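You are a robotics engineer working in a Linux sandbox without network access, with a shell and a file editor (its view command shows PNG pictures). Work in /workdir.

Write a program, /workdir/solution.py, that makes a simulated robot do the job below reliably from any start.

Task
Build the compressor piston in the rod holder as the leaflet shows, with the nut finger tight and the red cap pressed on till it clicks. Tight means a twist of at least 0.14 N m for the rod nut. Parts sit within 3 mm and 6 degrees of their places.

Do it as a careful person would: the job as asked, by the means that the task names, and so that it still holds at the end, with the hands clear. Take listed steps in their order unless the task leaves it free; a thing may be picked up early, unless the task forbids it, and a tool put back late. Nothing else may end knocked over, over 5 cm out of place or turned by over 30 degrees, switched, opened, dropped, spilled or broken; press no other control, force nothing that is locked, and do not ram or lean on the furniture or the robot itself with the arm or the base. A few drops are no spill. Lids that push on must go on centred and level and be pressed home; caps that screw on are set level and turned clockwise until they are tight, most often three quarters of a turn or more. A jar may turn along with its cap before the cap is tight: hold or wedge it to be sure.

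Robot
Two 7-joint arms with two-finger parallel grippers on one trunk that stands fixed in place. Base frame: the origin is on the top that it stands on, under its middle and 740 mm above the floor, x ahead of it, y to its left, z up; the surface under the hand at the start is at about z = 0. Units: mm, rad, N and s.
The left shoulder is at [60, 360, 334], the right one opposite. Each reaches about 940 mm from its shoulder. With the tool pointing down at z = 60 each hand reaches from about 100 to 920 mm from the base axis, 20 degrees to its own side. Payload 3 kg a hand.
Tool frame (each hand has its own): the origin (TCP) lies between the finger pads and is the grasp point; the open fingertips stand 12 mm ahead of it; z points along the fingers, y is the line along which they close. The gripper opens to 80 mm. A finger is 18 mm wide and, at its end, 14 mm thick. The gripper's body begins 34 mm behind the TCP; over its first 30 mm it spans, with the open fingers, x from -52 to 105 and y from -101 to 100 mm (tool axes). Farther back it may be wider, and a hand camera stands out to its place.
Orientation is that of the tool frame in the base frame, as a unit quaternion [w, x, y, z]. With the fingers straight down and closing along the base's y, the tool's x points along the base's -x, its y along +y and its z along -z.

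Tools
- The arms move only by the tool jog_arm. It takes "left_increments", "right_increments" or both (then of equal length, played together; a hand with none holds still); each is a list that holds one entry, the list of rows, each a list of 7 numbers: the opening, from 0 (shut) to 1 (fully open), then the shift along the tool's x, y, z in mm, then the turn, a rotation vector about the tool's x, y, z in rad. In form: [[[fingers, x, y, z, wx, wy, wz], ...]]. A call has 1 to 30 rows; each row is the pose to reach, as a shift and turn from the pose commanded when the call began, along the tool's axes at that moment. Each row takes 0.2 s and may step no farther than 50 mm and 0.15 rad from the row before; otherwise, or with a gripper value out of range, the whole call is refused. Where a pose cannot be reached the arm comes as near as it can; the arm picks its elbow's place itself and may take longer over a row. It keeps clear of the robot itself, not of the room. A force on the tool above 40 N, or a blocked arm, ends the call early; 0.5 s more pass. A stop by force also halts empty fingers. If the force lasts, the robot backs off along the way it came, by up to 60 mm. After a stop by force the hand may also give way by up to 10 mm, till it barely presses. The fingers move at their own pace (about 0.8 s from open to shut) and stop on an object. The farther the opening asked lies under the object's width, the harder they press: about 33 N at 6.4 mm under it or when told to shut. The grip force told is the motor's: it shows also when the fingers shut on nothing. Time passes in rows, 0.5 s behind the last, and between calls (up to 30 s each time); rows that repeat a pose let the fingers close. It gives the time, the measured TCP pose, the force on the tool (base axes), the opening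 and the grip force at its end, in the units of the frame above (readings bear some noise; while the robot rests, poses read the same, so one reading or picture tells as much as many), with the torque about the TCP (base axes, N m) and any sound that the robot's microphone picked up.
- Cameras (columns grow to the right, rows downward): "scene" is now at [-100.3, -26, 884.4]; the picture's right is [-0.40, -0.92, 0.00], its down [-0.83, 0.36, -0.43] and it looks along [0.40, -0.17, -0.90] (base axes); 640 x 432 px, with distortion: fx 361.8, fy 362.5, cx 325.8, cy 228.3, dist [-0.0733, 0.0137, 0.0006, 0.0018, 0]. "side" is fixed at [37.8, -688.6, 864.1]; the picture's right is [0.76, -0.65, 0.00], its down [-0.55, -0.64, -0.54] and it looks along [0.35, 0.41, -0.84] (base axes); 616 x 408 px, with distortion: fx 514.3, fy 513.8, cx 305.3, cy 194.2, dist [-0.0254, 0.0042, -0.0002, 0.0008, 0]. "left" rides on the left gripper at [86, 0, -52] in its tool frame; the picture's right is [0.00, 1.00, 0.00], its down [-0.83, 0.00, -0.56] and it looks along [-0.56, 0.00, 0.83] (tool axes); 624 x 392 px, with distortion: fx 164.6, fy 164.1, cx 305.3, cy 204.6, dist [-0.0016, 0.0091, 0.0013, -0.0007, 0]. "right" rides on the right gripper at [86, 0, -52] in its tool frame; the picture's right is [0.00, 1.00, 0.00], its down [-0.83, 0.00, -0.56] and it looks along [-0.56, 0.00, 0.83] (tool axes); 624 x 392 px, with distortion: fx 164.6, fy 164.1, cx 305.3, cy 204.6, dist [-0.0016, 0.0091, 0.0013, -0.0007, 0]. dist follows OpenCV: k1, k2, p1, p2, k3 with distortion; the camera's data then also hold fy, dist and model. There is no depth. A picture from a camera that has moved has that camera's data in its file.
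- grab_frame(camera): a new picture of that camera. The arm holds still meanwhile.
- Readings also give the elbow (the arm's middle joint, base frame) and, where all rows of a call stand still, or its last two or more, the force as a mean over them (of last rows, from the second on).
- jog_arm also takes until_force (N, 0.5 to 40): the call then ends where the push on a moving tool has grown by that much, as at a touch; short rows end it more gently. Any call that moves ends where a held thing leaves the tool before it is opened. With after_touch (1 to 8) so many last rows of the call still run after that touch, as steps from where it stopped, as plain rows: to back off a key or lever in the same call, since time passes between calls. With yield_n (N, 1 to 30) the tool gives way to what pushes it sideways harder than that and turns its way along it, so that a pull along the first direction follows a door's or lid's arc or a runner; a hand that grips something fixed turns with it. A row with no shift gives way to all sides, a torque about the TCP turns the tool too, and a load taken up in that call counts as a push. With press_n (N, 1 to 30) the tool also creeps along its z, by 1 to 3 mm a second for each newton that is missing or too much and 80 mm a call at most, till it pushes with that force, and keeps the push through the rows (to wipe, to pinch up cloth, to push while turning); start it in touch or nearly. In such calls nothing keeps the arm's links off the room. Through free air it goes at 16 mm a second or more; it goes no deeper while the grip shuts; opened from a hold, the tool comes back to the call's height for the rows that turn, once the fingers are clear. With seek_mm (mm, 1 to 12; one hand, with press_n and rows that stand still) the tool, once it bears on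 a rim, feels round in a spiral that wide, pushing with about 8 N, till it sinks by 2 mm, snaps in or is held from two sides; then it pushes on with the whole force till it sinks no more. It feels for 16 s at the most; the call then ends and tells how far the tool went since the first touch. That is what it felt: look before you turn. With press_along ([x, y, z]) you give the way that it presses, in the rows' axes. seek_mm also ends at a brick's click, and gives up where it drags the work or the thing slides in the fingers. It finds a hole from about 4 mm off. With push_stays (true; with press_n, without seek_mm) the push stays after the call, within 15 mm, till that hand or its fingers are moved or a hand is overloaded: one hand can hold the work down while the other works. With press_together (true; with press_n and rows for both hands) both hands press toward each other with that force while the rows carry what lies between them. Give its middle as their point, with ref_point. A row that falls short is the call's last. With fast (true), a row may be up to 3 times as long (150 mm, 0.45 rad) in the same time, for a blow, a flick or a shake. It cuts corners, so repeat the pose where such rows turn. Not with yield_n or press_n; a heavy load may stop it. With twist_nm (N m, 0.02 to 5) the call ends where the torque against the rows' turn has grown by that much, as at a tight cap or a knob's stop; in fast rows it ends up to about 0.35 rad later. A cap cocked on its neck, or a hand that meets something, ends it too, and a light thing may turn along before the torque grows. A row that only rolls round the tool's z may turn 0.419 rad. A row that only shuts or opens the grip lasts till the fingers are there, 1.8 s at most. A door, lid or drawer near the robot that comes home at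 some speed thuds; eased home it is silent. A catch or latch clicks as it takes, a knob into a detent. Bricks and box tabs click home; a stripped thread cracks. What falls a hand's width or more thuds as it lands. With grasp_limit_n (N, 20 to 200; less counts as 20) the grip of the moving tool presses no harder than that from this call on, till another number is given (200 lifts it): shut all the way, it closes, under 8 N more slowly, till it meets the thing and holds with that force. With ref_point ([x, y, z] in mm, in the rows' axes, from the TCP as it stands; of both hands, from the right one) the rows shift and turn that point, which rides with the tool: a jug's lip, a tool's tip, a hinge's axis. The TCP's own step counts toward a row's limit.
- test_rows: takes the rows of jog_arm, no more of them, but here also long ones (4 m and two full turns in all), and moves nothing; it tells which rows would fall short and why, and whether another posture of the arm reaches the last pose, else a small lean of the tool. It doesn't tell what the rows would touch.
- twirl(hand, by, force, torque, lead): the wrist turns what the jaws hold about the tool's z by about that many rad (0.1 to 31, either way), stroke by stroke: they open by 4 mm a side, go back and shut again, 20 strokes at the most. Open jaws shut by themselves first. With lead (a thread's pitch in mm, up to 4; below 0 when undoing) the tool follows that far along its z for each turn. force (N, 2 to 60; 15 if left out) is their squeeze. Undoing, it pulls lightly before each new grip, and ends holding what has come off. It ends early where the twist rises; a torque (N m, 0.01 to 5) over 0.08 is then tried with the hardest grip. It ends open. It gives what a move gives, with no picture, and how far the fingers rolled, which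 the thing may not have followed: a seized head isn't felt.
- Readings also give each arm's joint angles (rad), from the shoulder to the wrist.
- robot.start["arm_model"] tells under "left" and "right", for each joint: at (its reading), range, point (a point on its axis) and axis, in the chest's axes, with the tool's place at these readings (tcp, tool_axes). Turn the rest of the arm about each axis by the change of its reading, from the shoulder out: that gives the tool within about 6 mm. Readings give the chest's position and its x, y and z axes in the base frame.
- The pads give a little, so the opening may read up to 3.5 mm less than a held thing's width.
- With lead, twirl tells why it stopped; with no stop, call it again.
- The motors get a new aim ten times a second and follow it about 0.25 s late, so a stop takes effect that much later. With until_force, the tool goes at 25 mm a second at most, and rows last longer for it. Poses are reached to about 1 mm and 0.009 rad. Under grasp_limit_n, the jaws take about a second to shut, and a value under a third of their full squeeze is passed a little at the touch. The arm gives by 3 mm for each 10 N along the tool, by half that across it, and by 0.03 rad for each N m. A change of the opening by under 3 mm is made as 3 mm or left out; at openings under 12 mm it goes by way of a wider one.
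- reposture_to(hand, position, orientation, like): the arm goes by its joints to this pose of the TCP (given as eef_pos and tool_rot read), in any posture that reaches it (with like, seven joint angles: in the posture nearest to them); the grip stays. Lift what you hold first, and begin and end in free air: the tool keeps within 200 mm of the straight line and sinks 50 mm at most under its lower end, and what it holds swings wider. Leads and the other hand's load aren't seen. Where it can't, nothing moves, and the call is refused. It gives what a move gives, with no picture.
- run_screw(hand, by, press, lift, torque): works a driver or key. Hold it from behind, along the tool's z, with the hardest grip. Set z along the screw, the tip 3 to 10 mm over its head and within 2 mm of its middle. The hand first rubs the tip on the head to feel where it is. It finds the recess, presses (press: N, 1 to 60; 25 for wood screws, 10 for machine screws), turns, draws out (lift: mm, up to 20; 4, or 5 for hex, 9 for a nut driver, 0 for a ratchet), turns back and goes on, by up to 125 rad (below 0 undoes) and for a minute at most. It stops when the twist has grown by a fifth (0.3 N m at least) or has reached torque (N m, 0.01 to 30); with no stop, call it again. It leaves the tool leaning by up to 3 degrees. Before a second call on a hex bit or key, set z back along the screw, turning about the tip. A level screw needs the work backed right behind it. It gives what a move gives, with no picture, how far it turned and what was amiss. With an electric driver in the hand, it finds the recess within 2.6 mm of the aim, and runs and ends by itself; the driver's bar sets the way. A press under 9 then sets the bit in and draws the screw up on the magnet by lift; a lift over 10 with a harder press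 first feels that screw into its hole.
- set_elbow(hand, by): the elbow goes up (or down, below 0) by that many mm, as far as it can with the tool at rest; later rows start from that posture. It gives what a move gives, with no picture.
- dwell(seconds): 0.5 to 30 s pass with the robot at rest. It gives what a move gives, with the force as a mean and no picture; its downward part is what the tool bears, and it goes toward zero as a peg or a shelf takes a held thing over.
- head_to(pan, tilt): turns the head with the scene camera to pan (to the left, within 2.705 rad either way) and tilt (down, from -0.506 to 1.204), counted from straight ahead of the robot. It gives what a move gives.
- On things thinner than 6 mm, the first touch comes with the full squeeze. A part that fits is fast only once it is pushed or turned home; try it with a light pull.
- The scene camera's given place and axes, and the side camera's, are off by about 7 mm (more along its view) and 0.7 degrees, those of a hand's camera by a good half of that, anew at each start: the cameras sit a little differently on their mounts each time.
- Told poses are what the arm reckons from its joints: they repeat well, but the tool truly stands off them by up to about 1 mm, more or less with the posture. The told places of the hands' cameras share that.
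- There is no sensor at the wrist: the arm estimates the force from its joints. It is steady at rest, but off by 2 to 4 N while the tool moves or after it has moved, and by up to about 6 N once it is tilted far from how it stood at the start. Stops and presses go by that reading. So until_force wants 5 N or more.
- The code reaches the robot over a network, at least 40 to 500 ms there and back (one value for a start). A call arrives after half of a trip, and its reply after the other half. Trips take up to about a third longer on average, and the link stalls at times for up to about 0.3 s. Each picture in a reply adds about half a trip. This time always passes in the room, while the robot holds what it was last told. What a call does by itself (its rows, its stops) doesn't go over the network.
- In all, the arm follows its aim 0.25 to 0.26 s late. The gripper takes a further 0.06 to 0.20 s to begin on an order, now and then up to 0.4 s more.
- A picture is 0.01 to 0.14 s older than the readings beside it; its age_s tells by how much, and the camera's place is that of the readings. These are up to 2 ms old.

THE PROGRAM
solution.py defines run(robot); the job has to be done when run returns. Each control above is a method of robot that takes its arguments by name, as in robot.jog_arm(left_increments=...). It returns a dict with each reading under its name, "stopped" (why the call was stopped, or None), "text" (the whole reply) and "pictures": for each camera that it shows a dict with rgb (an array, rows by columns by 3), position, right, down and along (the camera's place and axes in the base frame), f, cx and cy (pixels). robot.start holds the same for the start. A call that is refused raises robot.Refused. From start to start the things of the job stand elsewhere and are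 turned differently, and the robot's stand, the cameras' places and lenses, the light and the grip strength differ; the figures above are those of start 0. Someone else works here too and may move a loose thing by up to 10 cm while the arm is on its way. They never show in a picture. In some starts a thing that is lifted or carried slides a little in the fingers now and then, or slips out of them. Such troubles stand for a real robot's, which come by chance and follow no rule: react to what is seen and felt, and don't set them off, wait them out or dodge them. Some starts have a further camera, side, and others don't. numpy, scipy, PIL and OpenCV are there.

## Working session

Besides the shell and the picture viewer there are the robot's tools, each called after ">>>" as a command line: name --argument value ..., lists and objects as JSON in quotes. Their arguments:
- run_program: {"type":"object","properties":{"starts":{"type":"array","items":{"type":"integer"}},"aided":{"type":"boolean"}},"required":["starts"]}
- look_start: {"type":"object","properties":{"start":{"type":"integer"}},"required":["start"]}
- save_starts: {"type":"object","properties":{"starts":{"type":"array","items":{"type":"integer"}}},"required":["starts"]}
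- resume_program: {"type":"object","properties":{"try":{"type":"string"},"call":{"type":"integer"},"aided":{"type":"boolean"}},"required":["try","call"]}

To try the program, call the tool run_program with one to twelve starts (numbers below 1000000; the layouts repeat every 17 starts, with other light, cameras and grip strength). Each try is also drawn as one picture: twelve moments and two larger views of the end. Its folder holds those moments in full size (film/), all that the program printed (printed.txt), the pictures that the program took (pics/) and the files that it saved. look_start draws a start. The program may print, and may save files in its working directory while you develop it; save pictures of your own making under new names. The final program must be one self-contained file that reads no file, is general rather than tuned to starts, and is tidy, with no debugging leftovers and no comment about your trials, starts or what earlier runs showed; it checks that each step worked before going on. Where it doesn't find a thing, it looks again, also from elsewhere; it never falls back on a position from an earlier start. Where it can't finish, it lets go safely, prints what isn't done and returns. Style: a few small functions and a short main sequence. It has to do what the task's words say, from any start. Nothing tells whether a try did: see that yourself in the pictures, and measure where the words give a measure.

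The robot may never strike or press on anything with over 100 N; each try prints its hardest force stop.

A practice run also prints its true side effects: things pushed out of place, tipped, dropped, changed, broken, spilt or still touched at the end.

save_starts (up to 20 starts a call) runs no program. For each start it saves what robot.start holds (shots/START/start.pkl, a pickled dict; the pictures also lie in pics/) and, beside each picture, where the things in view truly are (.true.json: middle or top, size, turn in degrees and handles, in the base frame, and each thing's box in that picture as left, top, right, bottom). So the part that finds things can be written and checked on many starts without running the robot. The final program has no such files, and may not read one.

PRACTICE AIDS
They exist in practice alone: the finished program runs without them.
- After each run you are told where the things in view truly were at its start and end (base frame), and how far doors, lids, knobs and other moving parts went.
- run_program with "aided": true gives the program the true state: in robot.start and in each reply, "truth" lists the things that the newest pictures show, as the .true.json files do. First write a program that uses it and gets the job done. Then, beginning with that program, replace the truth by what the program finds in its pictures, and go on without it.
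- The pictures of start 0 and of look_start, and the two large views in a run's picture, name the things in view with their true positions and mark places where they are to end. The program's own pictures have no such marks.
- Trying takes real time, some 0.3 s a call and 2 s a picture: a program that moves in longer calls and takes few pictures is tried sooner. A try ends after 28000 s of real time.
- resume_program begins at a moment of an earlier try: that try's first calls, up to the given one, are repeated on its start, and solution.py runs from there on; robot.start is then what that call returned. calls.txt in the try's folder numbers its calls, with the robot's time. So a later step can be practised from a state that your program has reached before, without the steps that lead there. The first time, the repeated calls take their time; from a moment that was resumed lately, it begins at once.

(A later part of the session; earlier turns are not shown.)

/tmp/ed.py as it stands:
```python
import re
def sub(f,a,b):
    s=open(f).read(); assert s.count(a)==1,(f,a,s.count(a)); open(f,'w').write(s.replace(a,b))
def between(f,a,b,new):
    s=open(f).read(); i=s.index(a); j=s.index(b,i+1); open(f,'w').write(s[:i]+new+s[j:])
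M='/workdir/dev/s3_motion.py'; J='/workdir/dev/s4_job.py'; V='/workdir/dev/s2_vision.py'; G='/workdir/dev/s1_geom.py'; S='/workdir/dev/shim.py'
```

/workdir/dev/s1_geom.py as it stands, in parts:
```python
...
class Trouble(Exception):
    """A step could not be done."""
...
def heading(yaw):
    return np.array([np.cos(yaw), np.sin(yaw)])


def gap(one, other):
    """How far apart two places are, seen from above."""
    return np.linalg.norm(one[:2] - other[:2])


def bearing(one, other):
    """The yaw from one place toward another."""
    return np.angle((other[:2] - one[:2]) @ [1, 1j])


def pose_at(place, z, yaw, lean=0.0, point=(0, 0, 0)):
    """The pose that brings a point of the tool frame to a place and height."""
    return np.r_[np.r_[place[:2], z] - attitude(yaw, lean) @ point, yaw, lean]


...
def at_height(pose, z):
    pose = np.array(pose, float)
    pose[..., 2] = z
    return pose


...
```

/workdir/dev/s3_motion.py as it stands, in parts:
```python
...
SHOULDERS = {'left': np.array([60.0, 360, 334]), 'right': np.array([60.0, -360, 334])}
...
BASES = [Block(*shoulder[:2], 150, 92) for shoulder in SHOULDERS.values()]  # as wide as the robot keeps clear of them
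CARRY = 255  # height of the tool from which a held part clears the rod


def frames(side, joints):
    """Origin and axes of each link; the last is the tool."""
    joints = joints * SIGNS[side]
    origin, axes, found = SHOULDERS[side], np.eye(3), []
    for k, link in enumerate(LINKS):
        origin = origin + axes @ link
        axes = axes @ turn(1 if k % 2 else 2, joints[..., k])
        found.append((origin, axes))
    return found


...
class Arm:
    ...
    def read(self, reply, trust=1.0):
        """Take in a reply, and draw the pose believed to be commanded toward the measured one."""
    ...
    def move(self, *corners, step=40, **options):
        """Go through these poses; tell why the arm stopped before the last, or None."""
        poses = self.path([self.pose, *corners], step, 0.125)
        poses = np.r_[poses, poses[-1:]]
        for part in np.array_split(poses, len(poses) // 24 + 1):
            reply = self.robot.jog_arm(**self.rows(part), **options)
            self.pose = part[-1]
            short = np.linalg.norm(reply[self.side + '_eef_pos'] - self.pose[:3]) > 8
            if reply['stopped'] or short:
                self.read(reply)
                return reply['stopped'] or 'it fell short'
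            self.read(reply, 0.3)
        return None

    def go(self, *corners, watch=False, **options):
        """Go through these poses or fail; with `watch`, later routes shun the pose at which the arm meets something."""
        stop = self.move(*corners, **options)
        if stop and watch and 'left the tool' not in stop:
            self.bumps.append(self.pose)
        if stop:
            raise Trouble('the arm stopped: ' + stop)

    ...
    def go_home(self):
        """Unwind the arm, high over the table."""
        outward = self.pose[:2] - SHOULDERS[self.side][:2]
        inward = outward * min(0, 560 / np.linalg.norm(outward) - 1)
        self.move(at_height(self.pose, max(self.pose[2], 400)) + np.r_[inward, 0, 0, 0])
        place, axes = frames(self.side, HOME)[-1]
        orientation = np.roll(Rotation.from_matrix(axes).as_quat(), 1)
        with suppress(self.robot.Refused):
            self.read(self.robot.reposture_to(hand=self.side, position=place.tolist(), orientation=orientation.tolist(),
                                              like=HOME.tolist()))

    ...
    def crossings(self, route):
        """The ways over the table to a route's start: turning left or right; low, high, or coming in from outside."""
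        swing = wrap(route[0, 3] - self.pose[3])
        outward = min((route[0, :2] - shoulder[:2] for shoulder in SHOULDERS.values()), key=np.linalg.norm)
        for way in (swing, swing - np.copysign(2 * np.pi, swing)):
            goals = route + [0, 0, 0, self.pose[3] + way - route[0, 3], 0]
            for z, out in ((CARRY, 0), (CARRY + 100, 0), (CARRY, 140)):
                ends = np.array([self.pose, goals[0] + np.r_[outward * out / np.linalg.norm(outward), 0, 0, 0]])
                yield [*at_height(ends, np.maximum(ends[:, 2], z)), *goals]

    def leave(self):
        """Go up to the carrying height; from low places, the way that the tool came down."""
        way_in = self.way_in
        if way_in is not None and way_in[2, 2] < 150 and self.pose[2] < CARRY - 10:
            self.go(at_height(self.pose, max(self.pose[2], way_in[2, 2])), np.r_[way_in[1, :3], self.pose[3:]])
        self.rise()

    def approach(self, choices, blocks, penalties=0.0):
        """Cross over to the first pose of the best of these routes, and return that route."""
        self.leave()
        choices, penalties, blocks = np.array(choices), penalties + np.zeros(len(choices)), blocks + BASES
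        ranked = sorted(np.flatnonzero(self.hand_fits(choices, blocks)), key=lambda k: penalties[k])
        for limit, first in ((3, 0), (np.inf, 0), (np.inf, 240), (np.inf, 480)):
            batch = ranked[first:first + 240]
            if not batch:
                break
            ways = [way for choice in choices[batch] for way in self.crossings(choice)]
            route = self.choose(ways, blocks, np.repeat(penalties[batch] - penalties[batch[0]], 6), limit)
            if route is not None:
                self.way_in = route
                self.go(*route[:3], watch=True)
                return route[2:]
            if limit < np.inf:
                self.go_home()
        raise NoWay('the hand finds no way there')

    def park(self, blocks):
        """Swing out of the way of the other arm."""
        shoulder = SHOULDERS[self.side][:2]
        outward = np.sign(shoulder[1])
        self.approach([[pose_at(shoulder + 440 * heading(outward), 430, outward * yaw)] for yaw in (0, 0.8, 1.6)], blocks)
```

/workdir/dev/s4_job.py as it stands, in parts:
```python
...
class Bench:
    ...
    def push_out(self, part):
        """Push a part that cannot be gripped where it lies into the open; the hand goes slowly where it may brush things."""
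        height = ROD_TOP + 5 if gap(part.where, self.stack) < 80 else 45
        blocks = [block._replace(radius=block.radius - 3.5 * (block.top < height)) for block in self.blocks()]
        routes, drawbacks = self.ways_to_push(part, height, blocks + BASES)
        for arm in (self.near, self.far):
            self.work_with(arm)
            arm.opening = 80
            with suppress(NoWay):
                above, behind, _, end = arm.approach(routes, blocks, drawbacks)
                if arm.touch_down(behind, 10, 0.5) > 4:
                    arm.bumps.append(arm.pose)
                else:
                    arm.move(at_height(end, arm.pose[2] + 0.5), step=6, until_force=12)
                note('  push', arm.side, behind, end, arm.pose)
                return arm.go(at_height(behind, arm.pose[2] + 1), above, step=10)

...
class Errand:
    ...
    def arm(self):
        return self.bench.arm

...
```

>>> resume_program --try "048_start209" --call 387 --aided true

```text
start 209: the program ran to its end; ended at 1014 s after 124 calls; force stops 0; side effects: none; picture: runs/053_start209/film.png
truly, at the start (base frame, mm): piston rod middle [518.0, 31.0, 103.0], turned -98.0 degrees; bottom plate middle [218.0, -186.0, 10.0], turned -116.0 degrees; rider band middle [234.0, -510.0, 6.0], turned -72.0 degrees; ring carrier middle [186.0, -47.0, 7.0], turned -87.0 degrees; scraper ring middle [335.0, -392.0, 4.0], turned -62.0 degrees; ring carrier middle [248.0, 27.0, 7.0], turned -96.0 degrees; sealing ring middle [215.0, -302.0, 4.0], turned -79.0 degrees; ring carrier middle [213.0, 122.0, 7.0], turned -97.0 degrees; sealing ring middle [213.0, -426.0, 4.0], turned -96.0 degrees; band carrier middle [324.0, 33.0, 9.0], turned -100.0 degrees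; rider band middle [414.0, -497.0, 6.0], turned -123.0 degrees; dowel pin middle [512.0, -19.0, 21.0], turned -98.0 degrees; dowel pin middle [508.0, -48.0, 21.0], turned -98.0 degrees; top plate middle [407.0, 136.0, 5.0], turned -114.0 degrees; rod washer middle [504.0, -80.0, 20.0], turned -98.0 degrees; rod nut middle [388.0, -272.0, 6.0], turned -89.0 degrees
truly, at the end (base frame, mm): piston rod middle [360.0, -180.0, 103.0], turned -90.0 degrees; bottom plate middle [360.0, -180.0, 90.0], turned -160.0 degrees; rider band middle [234.0, -510.0, 6.0], turned -72.0 degrees; ring carrier middle [360.0, -180.0, 107.0], turned -98.0 degrees; scraper ring middle [360.0, -179.0, 109.0], turned -62.0 degrees; ring carrier middle [360.0, -180.0, 120.0], turned -126.0 degrees; sealing ring middle [189.0, -340.0, 4.0], turned -87.0 degrees; ring carrier middle [360.0, -180.0, 134.0], turned -112.0 degrees; sealing ring middle [360.0, -180.0, 123.0], turned -51.0 degrees; band carrier middle [324.0, 33.0, 9.0], turned -100.0 degrees; rider band middle [360.0, -180.0, 94.0], turned 29.0 degrees; top plate middle [407.0, 136.0, 5.0], turned -114.0 degrees; rod washer middle [504.0, -80.0, 20.0], turned -97.0 degrees; rod nut middle [388.0, -272.0, 6.0], turned -89.0 degrees; thread cap middle [347.0, -278.0, 7.0], turned -126.0 degrees; leaflet middle [581.0, -380.0, 133.0], turned -95.0 degrees
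sealing ring: neither hand could take it where it lay
sealing ring: the arm stopped: it fell short
sealing ring: the arm stopped: it fell short
sealing ring: the arm stopped: it fell short
sealing ring: the arm stopped: it fell short
sealing ring: the arm stopped: it fell short
sealing ring: the arm stopped: it fell short
sealing ring: the arm stopped: it fell short
sealing ring: the arm stopped: it fell short
sealing ring: the arm stopped: it fell short
sealing ring: the arm stopped: it fell short
sealing ring: the arm stopped: it fell short
sealing ring: the arm stopped: it fell short
sealing ring: the arm stopped: it fell short
sealing ring: the arm stopped: it fell short
sealing ring: the arm stopped: it fell short
sealing ring: the arm stopped: it fell short
sealing ring: the arm stopped: it fell short
sealing ring: the arm stopped: it fell short
sealing ring: the arm stopped: it fell short
Stopped the sealing ring could not be seated
robot time 1013.9 calls 124 cpu 27
```

```bash
cd /workdir && grep -B4 -A9 "  push" runs/053_start209/log.txt | cut -c1-400 | head -20
```

```text
29 jog_arm l build_in/deliver/pick/reach_for/work_with/park/approach/go t 846.7 p [297.3, 729.9, 430.4] w 72.2 F [1.5, -0.4, -0.5] q [-0.41, -0.44, -0.5, 2.21, -0.21, 1.33, -0.01]   
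31 jog_arm r build_in/deliver/pick/reach_for/push_out/approach/go t 857.2 p [397.2, -400.6, 308.7] w 80.0 F [-0.8, -0.1, -1.6] q [-0.1, -0.27, -0.18, 2.41, 0.25, 1.55, 0.45]   
32 jog_arm r build_in/deliver/pick/reach_for/push_out/approach/go t 860.4 p [210.3, -317.1, 65.6] w 80.0 F [-2.8, 0.8, -1.9] q [-0.02, 0.11, -0.13, 2.96, 0.61, 0.97, 0.04]  right hand out of reach, approached as far as the arm can: row 11 (row 11: the arm would meet the robot's body; short by 5.0 mm and 0.0 rad) 
33 jog_arm r build_in/deliver/pick/reach_for/push_out/touch_down t 861.6 p [210.6, -317.2, 64.6] w 80.0 F [-1.4, 1.7, -1.4] q [-0.02, 0.11, -0.13, 2.96, 0.61, 0.97, 0.04] {'until_force': 8} right hand out of reach, approached as far as the arm can: row 1 (row 1: the arm would meet the robot's body; short by 6.0 mm and 0.0 rad) 
  push right [208.02, -317.61, 16.51, -0.79, 0.9] [268.64, -282.61, 16.51, -0.79, 0.9] [210.6, -317.2, 64.6, -0.79, 0.9]
34 jog_arm r build_in/deliver/pick/reach_for/push_out/go t 862.9 p [210.7, -317.2, 64.7] w 80.0 F [-1.3, 1.8, -1.4] q [-0.02, 0.11, -0.13, 2.96, 0.61, 0.97, 0.04]  right hand out of reach, approached as far as the arm can: row 2 (row 2: the arm would meet the robot's body; short by 4.0 mm and 0.0 rad) 
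TROUBLE neither hand could take it where it lay
35 jog_arm r build_in/recover/recover/let_go/grip t 864.2 p [210.7, -317.2, 64.7] w 80.0 F [-1.4, 1.7, -1.4] q [-0.02, 0.11, -0.13, 2.96, 0.61, 0.97, 0.04]   
36 jog_arm r build_in/recover/recover/let_go/leave/go t 866.6 p [343.5, -278.8, 257.4] w 80.0 F [-3.0, -0.1, -1.4] q [0.01, -0.24, -0.09, 2.59, 0.52, 1.54, 0.49]   
38 jog_arm r build_in/deliver/pick/claim/search/overview/view/approach/go t 872.0 p [364.3, 100.7, 354.0] w 0.0 F [-1.0, -0.5, -0.4] q [0.5, 0.14, 0.42, 1.83, 0.22, 1.4, 0.86]   
39 PIC build_in/deliver/pick/claim/search/overview/view/look
41 jog_arm r build_in/deliver/pick/claim/search/overview/view/approach/go t 876.0 p [364.1, -110.2, 352.8] w 0.0 F [-0.7, -0.4, 1.3] q [0.38, -0.31, 0.19, 2.31, 0.24, 1.44, 0.49]   
42 PIC build_in/deliver/pick/claim/search/overview/view/look
44 jog_arm r build_in/deliver/pick/claim/search/overview/view/approach/go t 879.8 p [363.2, -319.9, 352.4] w 0.0 F [0.2, 0.7, -0.8] q [0.18, -0.55, -0.07, 2.51, 0.01, 1.52, 0.13]   
--
63 jog_arm l build_in/deliver/pick/reach_for/work_with/park/approach/go t 913.5 p [297.9, 730.6, 430.3] w 72.2 F [1.5, 0.3, -0.9] q [-0.4, -0.44, -0.5, 2.21, -0.21, 1.33, -0.02]   
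65 jog_arm r build_in/deliver/pick/reach_for/push_out/approach/go t 925.6 p [189.1, -392.0, 62.0] w 80.0 F [0.8, 0.0, -1.0] q [0.08, 0.13, -0.09, 2.94, -0.24, 0.96, -0.04]   
66 jog_arm r build_in/deliver/pick/reach_for/push_out/touch_down t 930.2 p [189.5, -392.1, 16.9] w 80.0 F [-0.6, 1.4, 1.3] q [0.08, 0.34, -0.09, 2.89, -0.26, 0.8, -0.01] {'until_force': 8}  
67 jog_arm r build_in/deliver/pick/reach_for/push_out t 934.1 p [246.1, -359.9, 18.7] w 80.0 F [-0.5, -0.8, -0.7] q [0.1, 0.38, -0.0, 2.72, -0.15, 0.94, -0.03] {'until_force': 12}  
  push right [187.94, -392.55, 16.51, 0.26, 0.9] [248.56, -357.55, 16.51, 0.26, 0.9] [246.1, -359.9, 18.7, 0.27, 0.9]
```

```bash
cd /workdir && sed -n '/^67 jog/,$p' runs/053_start209/log.txt | cut -c1-400 | head -14
```

```text
67 jog_arm r build_in/deliver/pick/reach_for/push_out t 934.1 p [246.1, -359.9, 18.7] w 80.0 F [-0.5, -0.8, -0.7] q [0.1, 0.38, -0.0, 2.72, -0.15, 0.94, -0.03] {'until_force': 12}  
  push right [187.94, -392.55, 16.51, 0.26, 0.9] [248.56, -357.55, 16.51, 0.26, 0.9] [246.1, -359.9, 18.7, 0.27, 0.9]
68 jog_arm r build_in/deliver/pick/reach_for/push_out/go t 937.0 p [187.6, -392.8, 31.7] w 80.0 F [-0.1, -0.8, -1.3] q [0.08, 0.27, -0.09, 2.91, -0.26, 0.86, -0.02]  right hand out of reach, approached as far as the arm can: row 10 (row 10: the arm would meet the robot's body; short by 5.0 mm and 0.0 rad) 
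TROUBLE the arm stopped: it fell short
69 jog_arm r build_in/recover/recover/let_go/grip t 938.3 p [187.7, -392.8, 31.6] w 80.0 F [0.0, -0.8, -1.2] q [0.08, 0.28, -0.09, 2.91, -0.26, 0.86, -0.02]   
70 jog_arm r build_in/recover/recover/let_go/leave/go t 939.4 p [187.7, -392.8, 31.6] w 80.0 F [0.0, -0.8, -1.3] q [0.08, 0.28, -0.09, 2.91, -0.26, 0.86, -0.02]  right hand out of reach, approached as far as the arm can: row 1 (row 1: the arm would meet the robot's body; short by 30.0 mm and 0.0 rad) 
71 jog_arm r build_in/deliver/pick/claim/search/overview/view/approach/leave/go t 940.9 p [187.7, -392.8, 31.5] w 0.0 F [0.0, -0.8, -1.2] q [0.08, 0.28, -0.09, 2.91, -0.26, 0.86, -0.02]  right hand out of reach, approached as far as the arm can: row 1 (row 1: the arm would meet the robot's body; short by 30.0 mm and 0.0 rad) 
TROUBLE the arm stopped: it fell short
72 jog_arm r build_in/recover/recover/let_go/grip t 942.8 p [187.6, -392.8, 31.4] w 71.8 F [0.0, -0.9, -1.2] q [0.08, 0.28, -0.09, 2.91, -0.26, 0.86, -0.02]   
73 jog_arm r build_in/recover/recover/let_go/leave/go t 943.9 p [187.6, -392.7, 32.4] w 71.8 F [-0.7, -0.4, -1.4] q [0.08, 0.27, -0.09, 2.91, -0.26, 0.86, -0.02]  right hand out of reach, approached as far as the arm can: row 1 (row 1: the arm would meet the robot's body; short by 29.0 mm and 0.0 rad) 
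74 jog_arm r build_in/deliver/pick/claim/search/overview/view/approach/leave/go t 945.4 p [187.6, -392.8, 32.2] w 0.0 F [-0.7, -0.4, -1.4] q [0.08, 0.27, -0.09, 2.91, -0.26, 0.86, -0.02]  right hand out of reach, approached as far as the arm can: row 1 (row 1: the arm would meet the robot's body; short by 29.0 mm and 0.0 rad) 
TROUBLE the arm stopped: it fell short
75 jog_arm r build_in/recover/recover/let_go/grip t 947.3 p [187.5, -392.8, 32.2] w 71.8 F [-0.7, -0.4, -1.4] q [0.08, 0.27, -0.09, 2.91, -0.26, 0.86, -0.02]   
76 jog_arm r build_in/recover/recover/let_go/leave/go t 948.4 p [187.5, -392.8, 32.2] w 71.8 F [-0.7, -0.4, -1.3] q [0.08, 0.27, -0.09, 2.91, -0.26, 0.86, -0.02]  right hand out of reach, approached as far as the arm can: row 1 (row 1: the arm would meet the robot's body; short by 29.0 mm and 0.0 rad) 
```

```bash
cd /workdir && python - <<'E'
exec(open('/tmp/ed.py').read())
between(M,"    def leave(self):","    def approach(",'''    def way_out(self):
        """The way up to the carrying height; from low places, the way that the tool came down."""
        if self.way_in is None or self.way_in[2, 2] > 150:
            return [at_height(self.pose, CARRY)]
        return [at_height(self.pose, max(self.pose[2], self.way_in[2, 2])), np.r_[self.way_in[1, :3], self.pose[3:]]]

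    def leave(self):
        """Go up to the carrying height; where the robot is in its own way, edge outward first."""
        for _ in range(5):
            stop = self.pose[2] < CARRY - 5 and self.move(*self.way_out())
            if stop != SHORT:
                break
            self.move(self.pose + np.r_[25 * outward(self.pose), 10, 0, 0])
        if stop:
            raise Trouble('the arm stopped: ' + stop)

''')
sub(M,"or 'it fell short'","or SHORT")
sub(M,"clears the rod\n","clears the rod\nSHORT = 'it fell short'\n")
sub(M,"def frames(side, joints):",'''def outward(place):
    """The direction away from the nearer arm's base."""
    return heading(bearing(min(SHOULDERS.values(), key=lambda shoulder: gap(shoulder, place)), place))


def frames(side, joints):''')
sub(M,"""        outward = min((route[0, :2] - shoulder[:2] for shoulder in SHOULDERS.values()), key=np.linalg.norm)
""","""        outside = np.r_[140 * outward(route[0]), 0, 0, 0]
""")
sub(M,"""            for z, out in ((CARRY, 0), (CARRY + 100, 0), (CARRY, 140)):
                ends = np.array([self.pose, goals[0] + np.r_[outward * out / np.linalg.norm(outward), 0, 0, 0]])""",
"""            for z, shift in ((CARRY, 0), (CARRY + 100, 0), (CARRY, outside)):
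                ends = np.array([self.pose, goals[0] + shift])""")
sub(M,"""        outward = self.pose[:2] - SHOULDERS[self.side][:2]
        inward = outward * min(0, 560 / np.linalg.norm(outward) - 1)""","""        reach = self.pose[:2] - SHOULDERS[self.side][:2]
        inward = reach * min(0, 560 / np.linalg.norm(reach) - 1)""")
sub(M,"""        outward = np.sign(shoulder[1])
        self.approach([[pose_at(shoulder + 440 * heading(outward), 430, outward * yaw)]""","""        sign = np.sign(shoulder[1])
        self.approach([[pose_at(shoulder + 440 * heading(sign), 430, sign * yaw)]""")
sub(J,"                return arm.go(at_height(behind, arm.pose[2] + 1), above, step=10)","                arm.move(*at_height([arm.pose, behind], arm.pose[2] + 15), above, step=10)\n                return")
E
grep -n "rise(" dev/s3_motion.py dev/s4_job.py; dev/py dev/plan.py 0 | tail -1; dev/mkres 048_start209 387 1 1
```

```text
dev/s3_motion.py:141:    def rise(self, z=CARRY, step=40):
dev/s4_job.py:397:        arm.rise(arm.pose[2] + 1.5)
dev/s4_job.py:424:        arm.rise(arm.pose[2] + 20)
dev/s4_job.py:460:            arm.rise(arm.pose[2] + 3)
dev/s4_job.py:611:        bench.arm.rise(330)
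0 cal 0.8 1.1 0.7 0.4 0.2 1.3 0.2 1.4 0.2 1.1 0.4 1.3 2.3 2.0 1.3 2.2 F1.1 2.8 homes 5
1433 solution.py
```

>>> resume_program --try "048_start209" --call 387 --aided true

```text
start 209: the program ran to its end; ended at 1043 s after 124 calls; force stops 0; side effects: none; picture: runs/054_start209/film.png
truly, at the start (base frame, mm): piston rod middle [518.0, 31.0, 103.0], turned -98.0 degrees; bottom plate middle [218.0, -186.0, 10.0], turned -116.0 degrees; rider band middle [234.0, -510.0, 6.0], turned -72.0 degrees; ring carrier middle [186.0, -47.0, 7.0], turned -87.0 degrees; scraper ring middle [335.0, -392.0, 4.0], turned -62.0 degrees; ring carrier middle [248.0, 27.0, 7.0], turned -96.0 degrees; sealing ring middle [215.0, -302.0, 4.0], turned -79.0 degrees; ring carrier middle [213.0, 122.0, 7.0], turned -97.0 degrees; sealing ring middle [213.0, -426.0, 4.0], turned -96.0 degrees; band carrier middle [324.0, 33.0, 9.0], turned -100.0 degrees; rider band middle [414.0, -497.0, 6.0], turned -123.0 degrees; dowel pin middle [512.0, -19.0, 21.0], turned -98.0 degrees; dowel pin middle [508.0, -48.0, 21.0], turned -98.0 degrees; top plate middle [407.0, 136.0, 5.0], turned -114.0 degrees; rod washer middle [504.0, -80.0, 20.0], turned -98.0 degrees; rod nut middle [388.0, -272.0, 6.0], turned -89.0 degrees
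truly, at the end (base frame, mm): piston rod middle [360.0, -180.0, 103.0], turned -90.0 degrees; bottom plate middle [360.0, -180.0, 90.0], turned -160.0 degrees; rider band middle [234.0, -510.0, 6.0], turned -72.0 degrees; ring carrier middle [360.0, -180.0, 107.0], turned -98.0 degrees; scraper ring middle [360.0, -179.0, 109.0], turned -62.0 degrees; ring carrier middle [360.0, -180.0, 120.0], turned -126.0 degrees; sealing ring middle [361.0, -180.0, 136.0], turned -67.0 degrees; ring carrier middle [360.0, -180.0, 134.0], turned -112.0 degrees; sealing ring middle [360.0, -180.0, 123.0], turned -51.0 degrees; band carrier middle [324.0, 33.0, 9.0], turned -100.0 degrees; rider band middle [360.0, -180.0, 94.0], turned 29.0 degrees; dowel pin middle [508.0, -48.0, 21.0], turned -97.0 degrees; top plate middle [407.0, 136.0, 5.0], turned -114.0 degrees; rod washer middle [504.0, -80.0, 20.0], turned -97.0 degrees; rod nut middle [388.0, -272.0, 6.0], turned -89.0 degrees; thread cap middle [347.0, -278.0, 7.0], turned -126.0 degrees
sealing ring: neither hand could take it where it lay
sealing ring: neither hand could take it where it lay
done
robot time 1042.3 calls 124 cpu 32
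```

```bash
cd /workdir; ls dev dev/old; wc -l dev/s*.py; cat dev/final; cat dev/mk
```

```text
dev:
base.py
cam.py
cover.py
crop.py
dims.py
ds.py
e1.py
e2.py
e2lib.py
e3.py
e3lib.py
fake.py
final
inject.py
kin.py
lg
lib.py
log.py
lp.py
mk
mkres
old
plan.py
probe.py
py
res.py
s1_geom.py
s2_vision.py
s3_motion.py
s4_job.py
shim.py
shw.py
slips.py
surv.py
t1.py
t10.py
t11.py
t12.py
t13.py
t14.py
t15.py
t16.py
t17.py
t18.py
t19.py
t2.py
t20.py
t21.py
t22.py
t23.py
t24.py
t3.py
t4.py
t5.py
t6.py
t7.py
t8.py
t9.py
tr.py
truths.py
why.py
x1.py
x2.py
x3.py
x4.py

dev/old:
s1_geom.py
s2_vision.py
s3_motion.py
s4_job.py
solution_x3.py
v30
v40
v40_solution.py
v41
v42
  101 dev/s1_geom.py
  379 dev/s2_vision.py
  263 dev/s3_motion.py
  614 dev/s4_job.py
   39 dev/shim.py
   10 dev/shw.py
   10 dev/slips.py
    9 dev/surv.py
 1425 total
#!/usr/bin/env python
"""solution.py without notes and shim"""
import re, ast, subprocess
src = ''.join(open('/workdir/dev/%s.py' % n).read() for n in ('s1_geom', 's2_vision', 's3_motion', 's4_job'))
src = ''.join(l for l in src.splitlines(True) if not re.match(r'\s*(for p in self.loose: )?note\(', l))
assert 'note(' not in src
ast.parse(src); open('/workdir/solution.py', 'w').write(src.rstrip() + '\n')
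print(len(src.splitlines()), 'lines; longest', max(map(len, src.splitlines())))
subprocess.run('python -m pyflakes /workdir/solution.py', shell=True)
#!/bin/bash
cd /workdir; cat dev/s1_geom.py dev/s2_vision.py dev/s3_motion.py dev/s4_job.py dev/shim.py ${1:+dev/$1.py} > solution.py; python -c "import ast;ast.parse(open('solution.py').read())"; python -m pyflakes solution.py 2>/dev/null; wc -l solution.py
```

```bash
cd /workdir; cat dev/s3_motion.py
```

```text
# ---------------------------------------------------------------- the arm

SHOULDERS = {'left': np.array([60.0, 360, 334]), 'right': np.array([60.0, -360, 334])}
SIGNS = {'left': np.array([-1, 1, -1, 1, -1, 1, -1]), 'right': np.ones(7)}
LINKS = np.array([(0, 0, 0), (0, 0, 0), (0, 0, 316), (82.5, 0, 0), (-82.5, 0, 384), (0, 0, 0), (-88, 0, 207)])
LOWEST = np.array([-2.862, -1.727, -2.862, 0.45, -2.862, -0.575, -3.647])
HIGHEST = np.array([2.862, 1.727, 2.862, 3.036, 2.862, 3.124, 2.076])
HOME = np.array([0.2, -0.35, 0, 2.2, 0, 1.3, -0.2])
BALLS = np.array(  # the right arm as spheres: link, x, y, z, radius; the left one is its mirror image
    [(0, 0, 0, -290, 80), (0, 0, 0, -200, 65), (0, 0, -20, -130, 60), (0, 0, -60, -60, 58), (0, 0, -65, 0, 62),
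     (1, 0, 65, 0, 62), (1, 0, 55, 70, 58), (1, 0, 0, 140, 60), (2, 0, 0, -100, 60), (2, 40, 35, -45, 58),
     (2, 82.5, 55, 0, 58), (3, 0, -55, 0, 58), (3, -45, -35, 50, 58), (3, -82.5, 0, 110, 60), (4, 0, 0, -220, 60),
     (4, 0, 45, -160, 45), (4, 0, 80, -110, 36), (4, 0, 85, -60, 36), (4, 0, 75, 0, 54), (5, 0, 0, 0, 54),
     (5, -45, 0, 0, 50), (5, -88, 0, -35, 48), (5, -88, 0, 25, 47), (6, 0, 0, -140, 46), (6, -42, -42, -140, 30),
     (6, -42, 42, -140, 30), (6, 0, 0, -105, 34), (6, -40, 0, -66, 21), (6, 92, 0, -64, 21)]
    + [(6, x, y, z, r) for y in range(-81, 82, 27) for x, z, r in ((0, -56, 26), (-14, -92, 24), (14, -92, 24))])
MAST = np.c_[np.linspace((10, 0, 0), (-100, 0, 885), 12), np.full(12, 60)]
WALL = Block(1000, 0, 450, 0, 0, 300, 2000)
BASES = [Block(*shoulder[:2], 150, 92) for shoulder in SHOULDERS.values()]  # as wide as the robot keeps clear of them
CARRY = 255  # height of the tool from which a held part clears the rod
SHORT = 'it fell short'


def outward(place):
    """The direction away from the nearer arm's base."""
    return heading(bearing(min(SHOULDERS.values(), key=lambda shoulder: gap(shoulder, place)), place))


def frames(side, joints):
    """Origin and axes of each link; the last is the tool."""
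    joints = joints * SIGNS[side]
    origin, axes, found = SHOULDERS[side], np.eye(3), []
    for k, link in enumerate(LINKS):
        origin = origin + axes @ link
        axes = axes @ turn(1 if k % 2 else 2, joints[..., k])
        found.append((origin, axes))
    return found


def spheres(side, joints, balls):
    links, mirror = frames(side, joints), [1, SIGNS[side][0], 1]
    return np.stack([links[int(b[0])][0] + links[int(b[0])][1] @ (b[1:4] * mirror) for b in balls], -2)


def follow(side, joints, paths):
    """The joint angles with which the arm follows each path, and by how much it falls short."""
    joints, trail, short = np.tile(joints, (len(paths), 1)), [], 0
    for poses in np.swapaxes(paths, 0, 1):
        for _ in range(2):
            links = frames(side, joints)
            tool, axes = links[-1]
            twist = Rotation.from_matrix(attitude(poses[:, 3], poses[:, 4]) @ axes.transpose(0, 2, 1)).as_rotvec()
            error = np.c_[(poses[:, :3] - tool) / 300, twist]
            pivots = [a[:, :, 1 if k % 2 else 2] * SIGNS[side][k] for k, (_, a) in enumerate(links)]
            jacobian = np.stack([np.c_[np.cross(a, tool - o) / 300, a] for a, (o, _) in zip(pivots, links)], -1)
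            weights = np.linalg.solve(jacobian @ jacobian.transpose(0, 2, 1) + 1e-4 * np.eye(6), error[..., None])
            joints = joints + np.clip((weights * jacobian).sum(1), -0.5, 0.5)
        trail.append(joints)
        short = np.maximum(short, np.linalg.norm(error, axis=1))
    return np.stack(trail, 1), short


class Arm:
    def __init__(self, robot, side):
        self.robot, self.side, self.opening, self.pose = robot, side, 80.0, np.zeros(5)
        self.other, self.way_in, self.bumps, self.sounds = 'left' if side == 'right' else 'right', None, [], ''
        self.mount, self.holder = np.zeros(6), None  # its camera's true seat, and the holder's place by its reckoning
        self.read(robot.start)

    def read(self, reply, trust=1.0):
        """Take in a reply, and draw the pose believed to be commanded toward the measured one."""
        self.reply = reply
        self.position = np.array(reply[self.side + '_eef_pos'])
        self.axes = Rotation.from_quat(np.roll(reply[self.side + '_tool_rot'], -1)).as_matrix()
        self.joints = np.array(reply[self.side + '_joint angles'])
        self.width = reply[self.side + '_gripper_width']
        self.sounds += reply.get('heard') or ''
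        if trust < 1:
            place, axes = self.pose[:3], attitude(*self.pose[3:])
            twist = Rotation.from_matrix(self.axes @ axes.T).as_rotvec()
            self.aim = place + trust * (self.position - place), Rotation.from_rotvec(trust * twist).as_matrix() @ axes
        else:
            yaw = self.pose[3] + wrap(np.arctan2(-self.axes[0, 1], self.axes[1, 1]) - self.pose[3])
            lean = np.arctan2(-self.axes[:2, 2] @ heading(yaw), -self.axes[2, 2])
            self.pose, self.aim = np.r_[self.position, yaw, lean], (self.position, self.axes)

    def look(self):
        picture = Picture(self.robot.grab_frame(camera=self.side)['pictures'][self.side], self.mount)
        rows, columns = np.ogrid[:len(picture.clear), :picture.clear.shape[1]]
        rows, columns = rows - picture.data['cy'], columns - picture.data['cx']
        picture.clear[(rows > 50) & (np.abs(columns) < 0.6 * rows)] = 0  # the fingers, when they are shut
        return picture

    def path(self, corners, step, swing):
        """Poses from corner to corner, on arcs round the shoulder; works on many routes at once."""
        corners, shoulder = np.array(corners, float), SHOULDERS[self.side][:2]
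        x, y = np.moveaxis(corners[..., :2] - shoulder, -1, 0)
        corners[..., 0], corners[..., 1] = np.hypot(x, y), np.unwrap(np.arctan2(y, x))
        legs = []
        for a, b in zip(np.moveaxis(corners, -2, 0), np.moveaxis(corners, -2, 0)[1:]):
            change = np.moveaxis(b - a, -1, 0)
            length = np.linalg.norm([change[0], change[1] * np.maximum(a, b)[..., 0], change[2]], axis=0)
            count = int(max(length.max() / step, np.hypot(*change[3:]).max() / swing)) + 1
            legs.append(np.linspace(a, b, count + 1, axis=-2)[..., 1:, :])
        poses = np.concatenate(legs, -2)
        poses[..., :2] = shoulder + poses[..., :1] * np.moveaxis(heading(poses[..., 1]), 0, -1)
        return poses

    def rows(self, poses):
        place, axes = self.aim
        turns = Rotation.from_matrix(axes.T @ attitude(poses[:, 3], poses[:, 4])).as_rotvec()
        rows = np.c_[np.full(len(poses), self.opening / 80), (poses[:, :3] - place) @ axes, turns]
        return {self.side + '_increments': [rows.tolist()]}

    def move(self, *corners, step=40, **options):
        """Go through these poses; tell why the arm stopped before the last, or None."""
        poses = self.path([self.pose, *corners], step, 0.125)
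        poses = np.r_[poses, poses[-1:]]
        for part in np.array_split(poses, len(poses) // 24 + 1):
            reply = self.robot.jog_arm(**self.rows(part), **options)
            self.pose = part[-1]
            short = np.linalg.norm(reply[self.side + '_eef_pos'] - self.pose[:3]) > 8
            if reply['stopped'] or short:
                self.read(reply)
                return reply['stopped'] or SHORT
            self.read(reply, 0.3)
        return None

    def go(self, *corners, watch=False, **options):
        """Go through these poses or fail; with `watch`, later routes shun the pose at which the arm meets something."""
        stop = self.move(*corners, **options)
        if stop and watch and 'left the tool' not in stop:
            self.bumps.append(self.pose)
        if stop:
            raise Trouble('the arm stopped: ' + stop)

    def grip(self, opening):
        self.opening = opening
        self.move(self.pose)

    def rise(self, z=CARRY, step=40):
        if self.pose[2] < z - 1:
            self.go(at_height(self.pose, z), step=step)

    def touch_down(self, pose, near, depth, force=8):
        """Go down through a pose till the tool bears, slowest from `near` over it; tell how high over it that was."""
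        heights = np.r_[near:near - 14:-1, near - 14:-depth:-2.5]
        self.move(*(pose + [0, 0, z, 0, 0] for z in heights[heights > -depth]), step=6, until_force=force)
        return self.position[2] - pose[2]

    def balls(self):
        fingers = [(6, x, side * (self.opening / 2 + 7), z, 8) for side in (-1, 1) for x in (-4, 4) for z in (6, -15)]
        return np.r_[BALLS, fingers]

    def hand_fits(self, routes, blocks):
        """For each route, whether the hand has room at all its corners."""
        hand = self.balls()[self.balls()[:, 0] == 6]
        centres = routes[..., None, :3] + hand[:, 1:4] @ attitude(routes[..., 3], routes[..., 4]).swapaxes(-1, -2)
        return (room_at(centres, blocks) - hand[:, 4]).min((1, 2)) > 3

    def strain(self, routes, blocks):
        """How near each route comes to the joints' limits, the robot and the room; infinite if it is barred."""
        paths = self.path(routes, 70, 0.25)
        joints, short = follow(self.side, self.joints, paths)
        slack = np.minimum(joints - LOWEST, HIGHEST - joints).min(-1)
        cost = np.full(len(routes), np.inf)
        bumps = np.zeros(len(routes))
        for bump in self.bumps:
            apart = np.concatenate([paths[..., :3] - bump[:3], wrap(paths[..., 3:] - bump[3:]) * [80, 300]], -1)
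            bumps += np.linalg.norm(apart, axis=-1).min(1) < 45
        able = (short < 0.08) & (slack.min(1) > 0.02) & (bumps < 2)
        if not able.any():
            return cost
        joints, slack, balls = joints[able], slack[able], self.balls()
        centres, radii = spheres(self.side, joints, balls), balls[:, 4]
        padded = radii + 8 * (balls[:, 0] < 6)  # the arm's links are less well known than the hand
        room = (room_at(centres[:, :, 8:], blocks) - padded[8:]).min((1, 2))
        others = np.c_[spheres(self.other, np.array(self.reply[self.other + '_joint angles']), BALLS), BALLS[:, 4]]
        fixed = np.r_[MAST, others[:12]]
        gaps = [(np.linalg.norm(centres[:, :, 8:] - b[:3], axis=-1) - radii[8:] - b[3]).min((1, 2)) for b in fixed]
        gaps += [(np.linalg.norm(centres[:, :, 18:] - centres[:, :, k:k + 1], axis=-1) - radii[18:] - radii[k]).min((1, 2))
                 for k in range(8)]
        robot = np.min(gaps + [centres[:, :, 8:21, 2].min((1, 2)) - 100], 0)
        least = slack.min(1)
        lack = np.maximum(0, [2 - room / 12, 1 - robot / 50, 1 - least / 0.4, 1.5 - least / 0.05, 1 - slack[:, -1] / 0.7])
        travel = np.abs(np.diff(joints, axis=1)).sum((1, 2)) + 2 * np.abs(joints[:, -1, 2])
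        cost[able] = np.where((room > 3) & (robot > 10), (lack ** 2).sum(0) + 0.03 * travel + 2 * bumps[able], np.inf)
        return cost

    def reaches(self, route):
        poses = self.path(route, 70, 0.25)
        poses = poses[np.unique(np.linspace(0, len(poses) - 1, 30).round().astype(int))]
        return 'every row is in reach' in self.robot.test_rows(**self.rows(poses))['text']

    def go_home(self):
        """Unwind the arm, high over the table."""
        reach = self.pose[:2] - SHOULDERS[self.side][:2]
        inward = reach * min(0, 560 / np.linalg.norm(reach) - 1)
        self.move(at_height(self.pose, max(self.pose[2], 400)) + np.r_[inward, 0, 0, 0])
        place, axes = frames(self.side, HOME)[-1]
        orientation = np.roll(Rotation.from_matrix(axes).as_quat(), 1)
        with suppress(self.robot.Refused):
            self.read(self.robot.reposture_to(hand=self.side, position=place.tolist(), orientation=orientation.tolist(),
                                              like=HOME.tolist()))

    def choose(self, routes, blocks, penalties=0.0, limit=np.inf):
        """The best of these routes from where the tool is; None if all are barred."""
        routes = np.array([[self.pose, *route] for route in routes])
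        cost = self.strain(routes, blocks) + penalties
        return next((routes[k, 1:] for k in np.argsort(cost)[:6] if cost[k] < limit and self.reaches(routes[k])), None)

    def crossings(self, route):
        """The ways over the table to a route's start: turning left or right; low, high, or coming in from outside."""
        swing = wrap(route[0, 3] - self.pose[3])
        outside = np.r_[140 * outward(route[0]), 0, 0, 0]
        for way in (swing, swing - np.copysign(2 * np.pi, swing)):
            goals = route + [0, 0, 0, self.pose[3] + way - route[0, 3], 0]
            for z, shift in ((CARRY, 0), (CARRY + 100, 0), (CARRY, outside)):
                ends = np.array([self.pose, goals[0] + shift])
                yield [*at_height(ends, np.maximum(ends[:, 2], z)), *goals]

    def way_out(self):
        """The way up to the carrying height; from low places, the way that the tool came down."""
        if self.way_in is None or self.way_in[2, 2] > 150:
            return [at_height(self.pose, CARRY)]
        return [at_height(self.pose, max(self.pose[2], self.way_in[2, 2])), np.r_[self.way_in[1, :3], self.pose[3:]]]

    def leave(self):
        """Go up to the carrying height; where the robot is in its own way, edge outward first."""
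        for _ in range(5):
            stop = self.pose[2] < CARRY - 5 and self.move(*self.way_out())
            if stop != SHORT:
                break
            self.move(self.pose + np.r_[25 * outward(self.pose), 10, 0, 0])
        if stop:
            raise Trouble('the arm stopped: ' + stop)

    def approach(self, choices, blocks, penalties=0.0):
        """Cross over to the first pose of the best of these routes, and return that route."""
        self.leave()
        choices, penalties, blocks = np.array(choices), penalties + np.zeros(len(choices)), blocks + BASES
        ranked = sorted(np.flatnonzero(self.hand_fits(choices, blocks)), key=lambda k: penalties[k])
        for limit, first in ((3, 0), (np.inf, 0), (np.inf, 240), (np.inf, 480)):
            batch = ranked[first:first + 240]
            if not batch:
                break
            ways = [way for choice in choices[batch] for way in self.crossings(choice)]
            route = self.choose(ways, blocks, np.repeat(penalties[batch] - penalties[batch[0]], 6), limit)
            if route is not None:
                self.way_in = route
                self.go(*route[:3], watch=True)
                return route[2:]
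            if limit < np.inf:
                self.go_home()
        raise NoWay('the hand finds no way there')

    def park(self, blocks):
        """Swing out of the way of the other arm."""
        shoulder = SHOULDERS[self.side][:2]
        sign = np.sign(shoulder[1])
        self.approach([[pose_at(shoulder + 440 * heading(sign), 430, sign * yaw)] for yaw in (0, 0.8, 1.6)], blocks)
```

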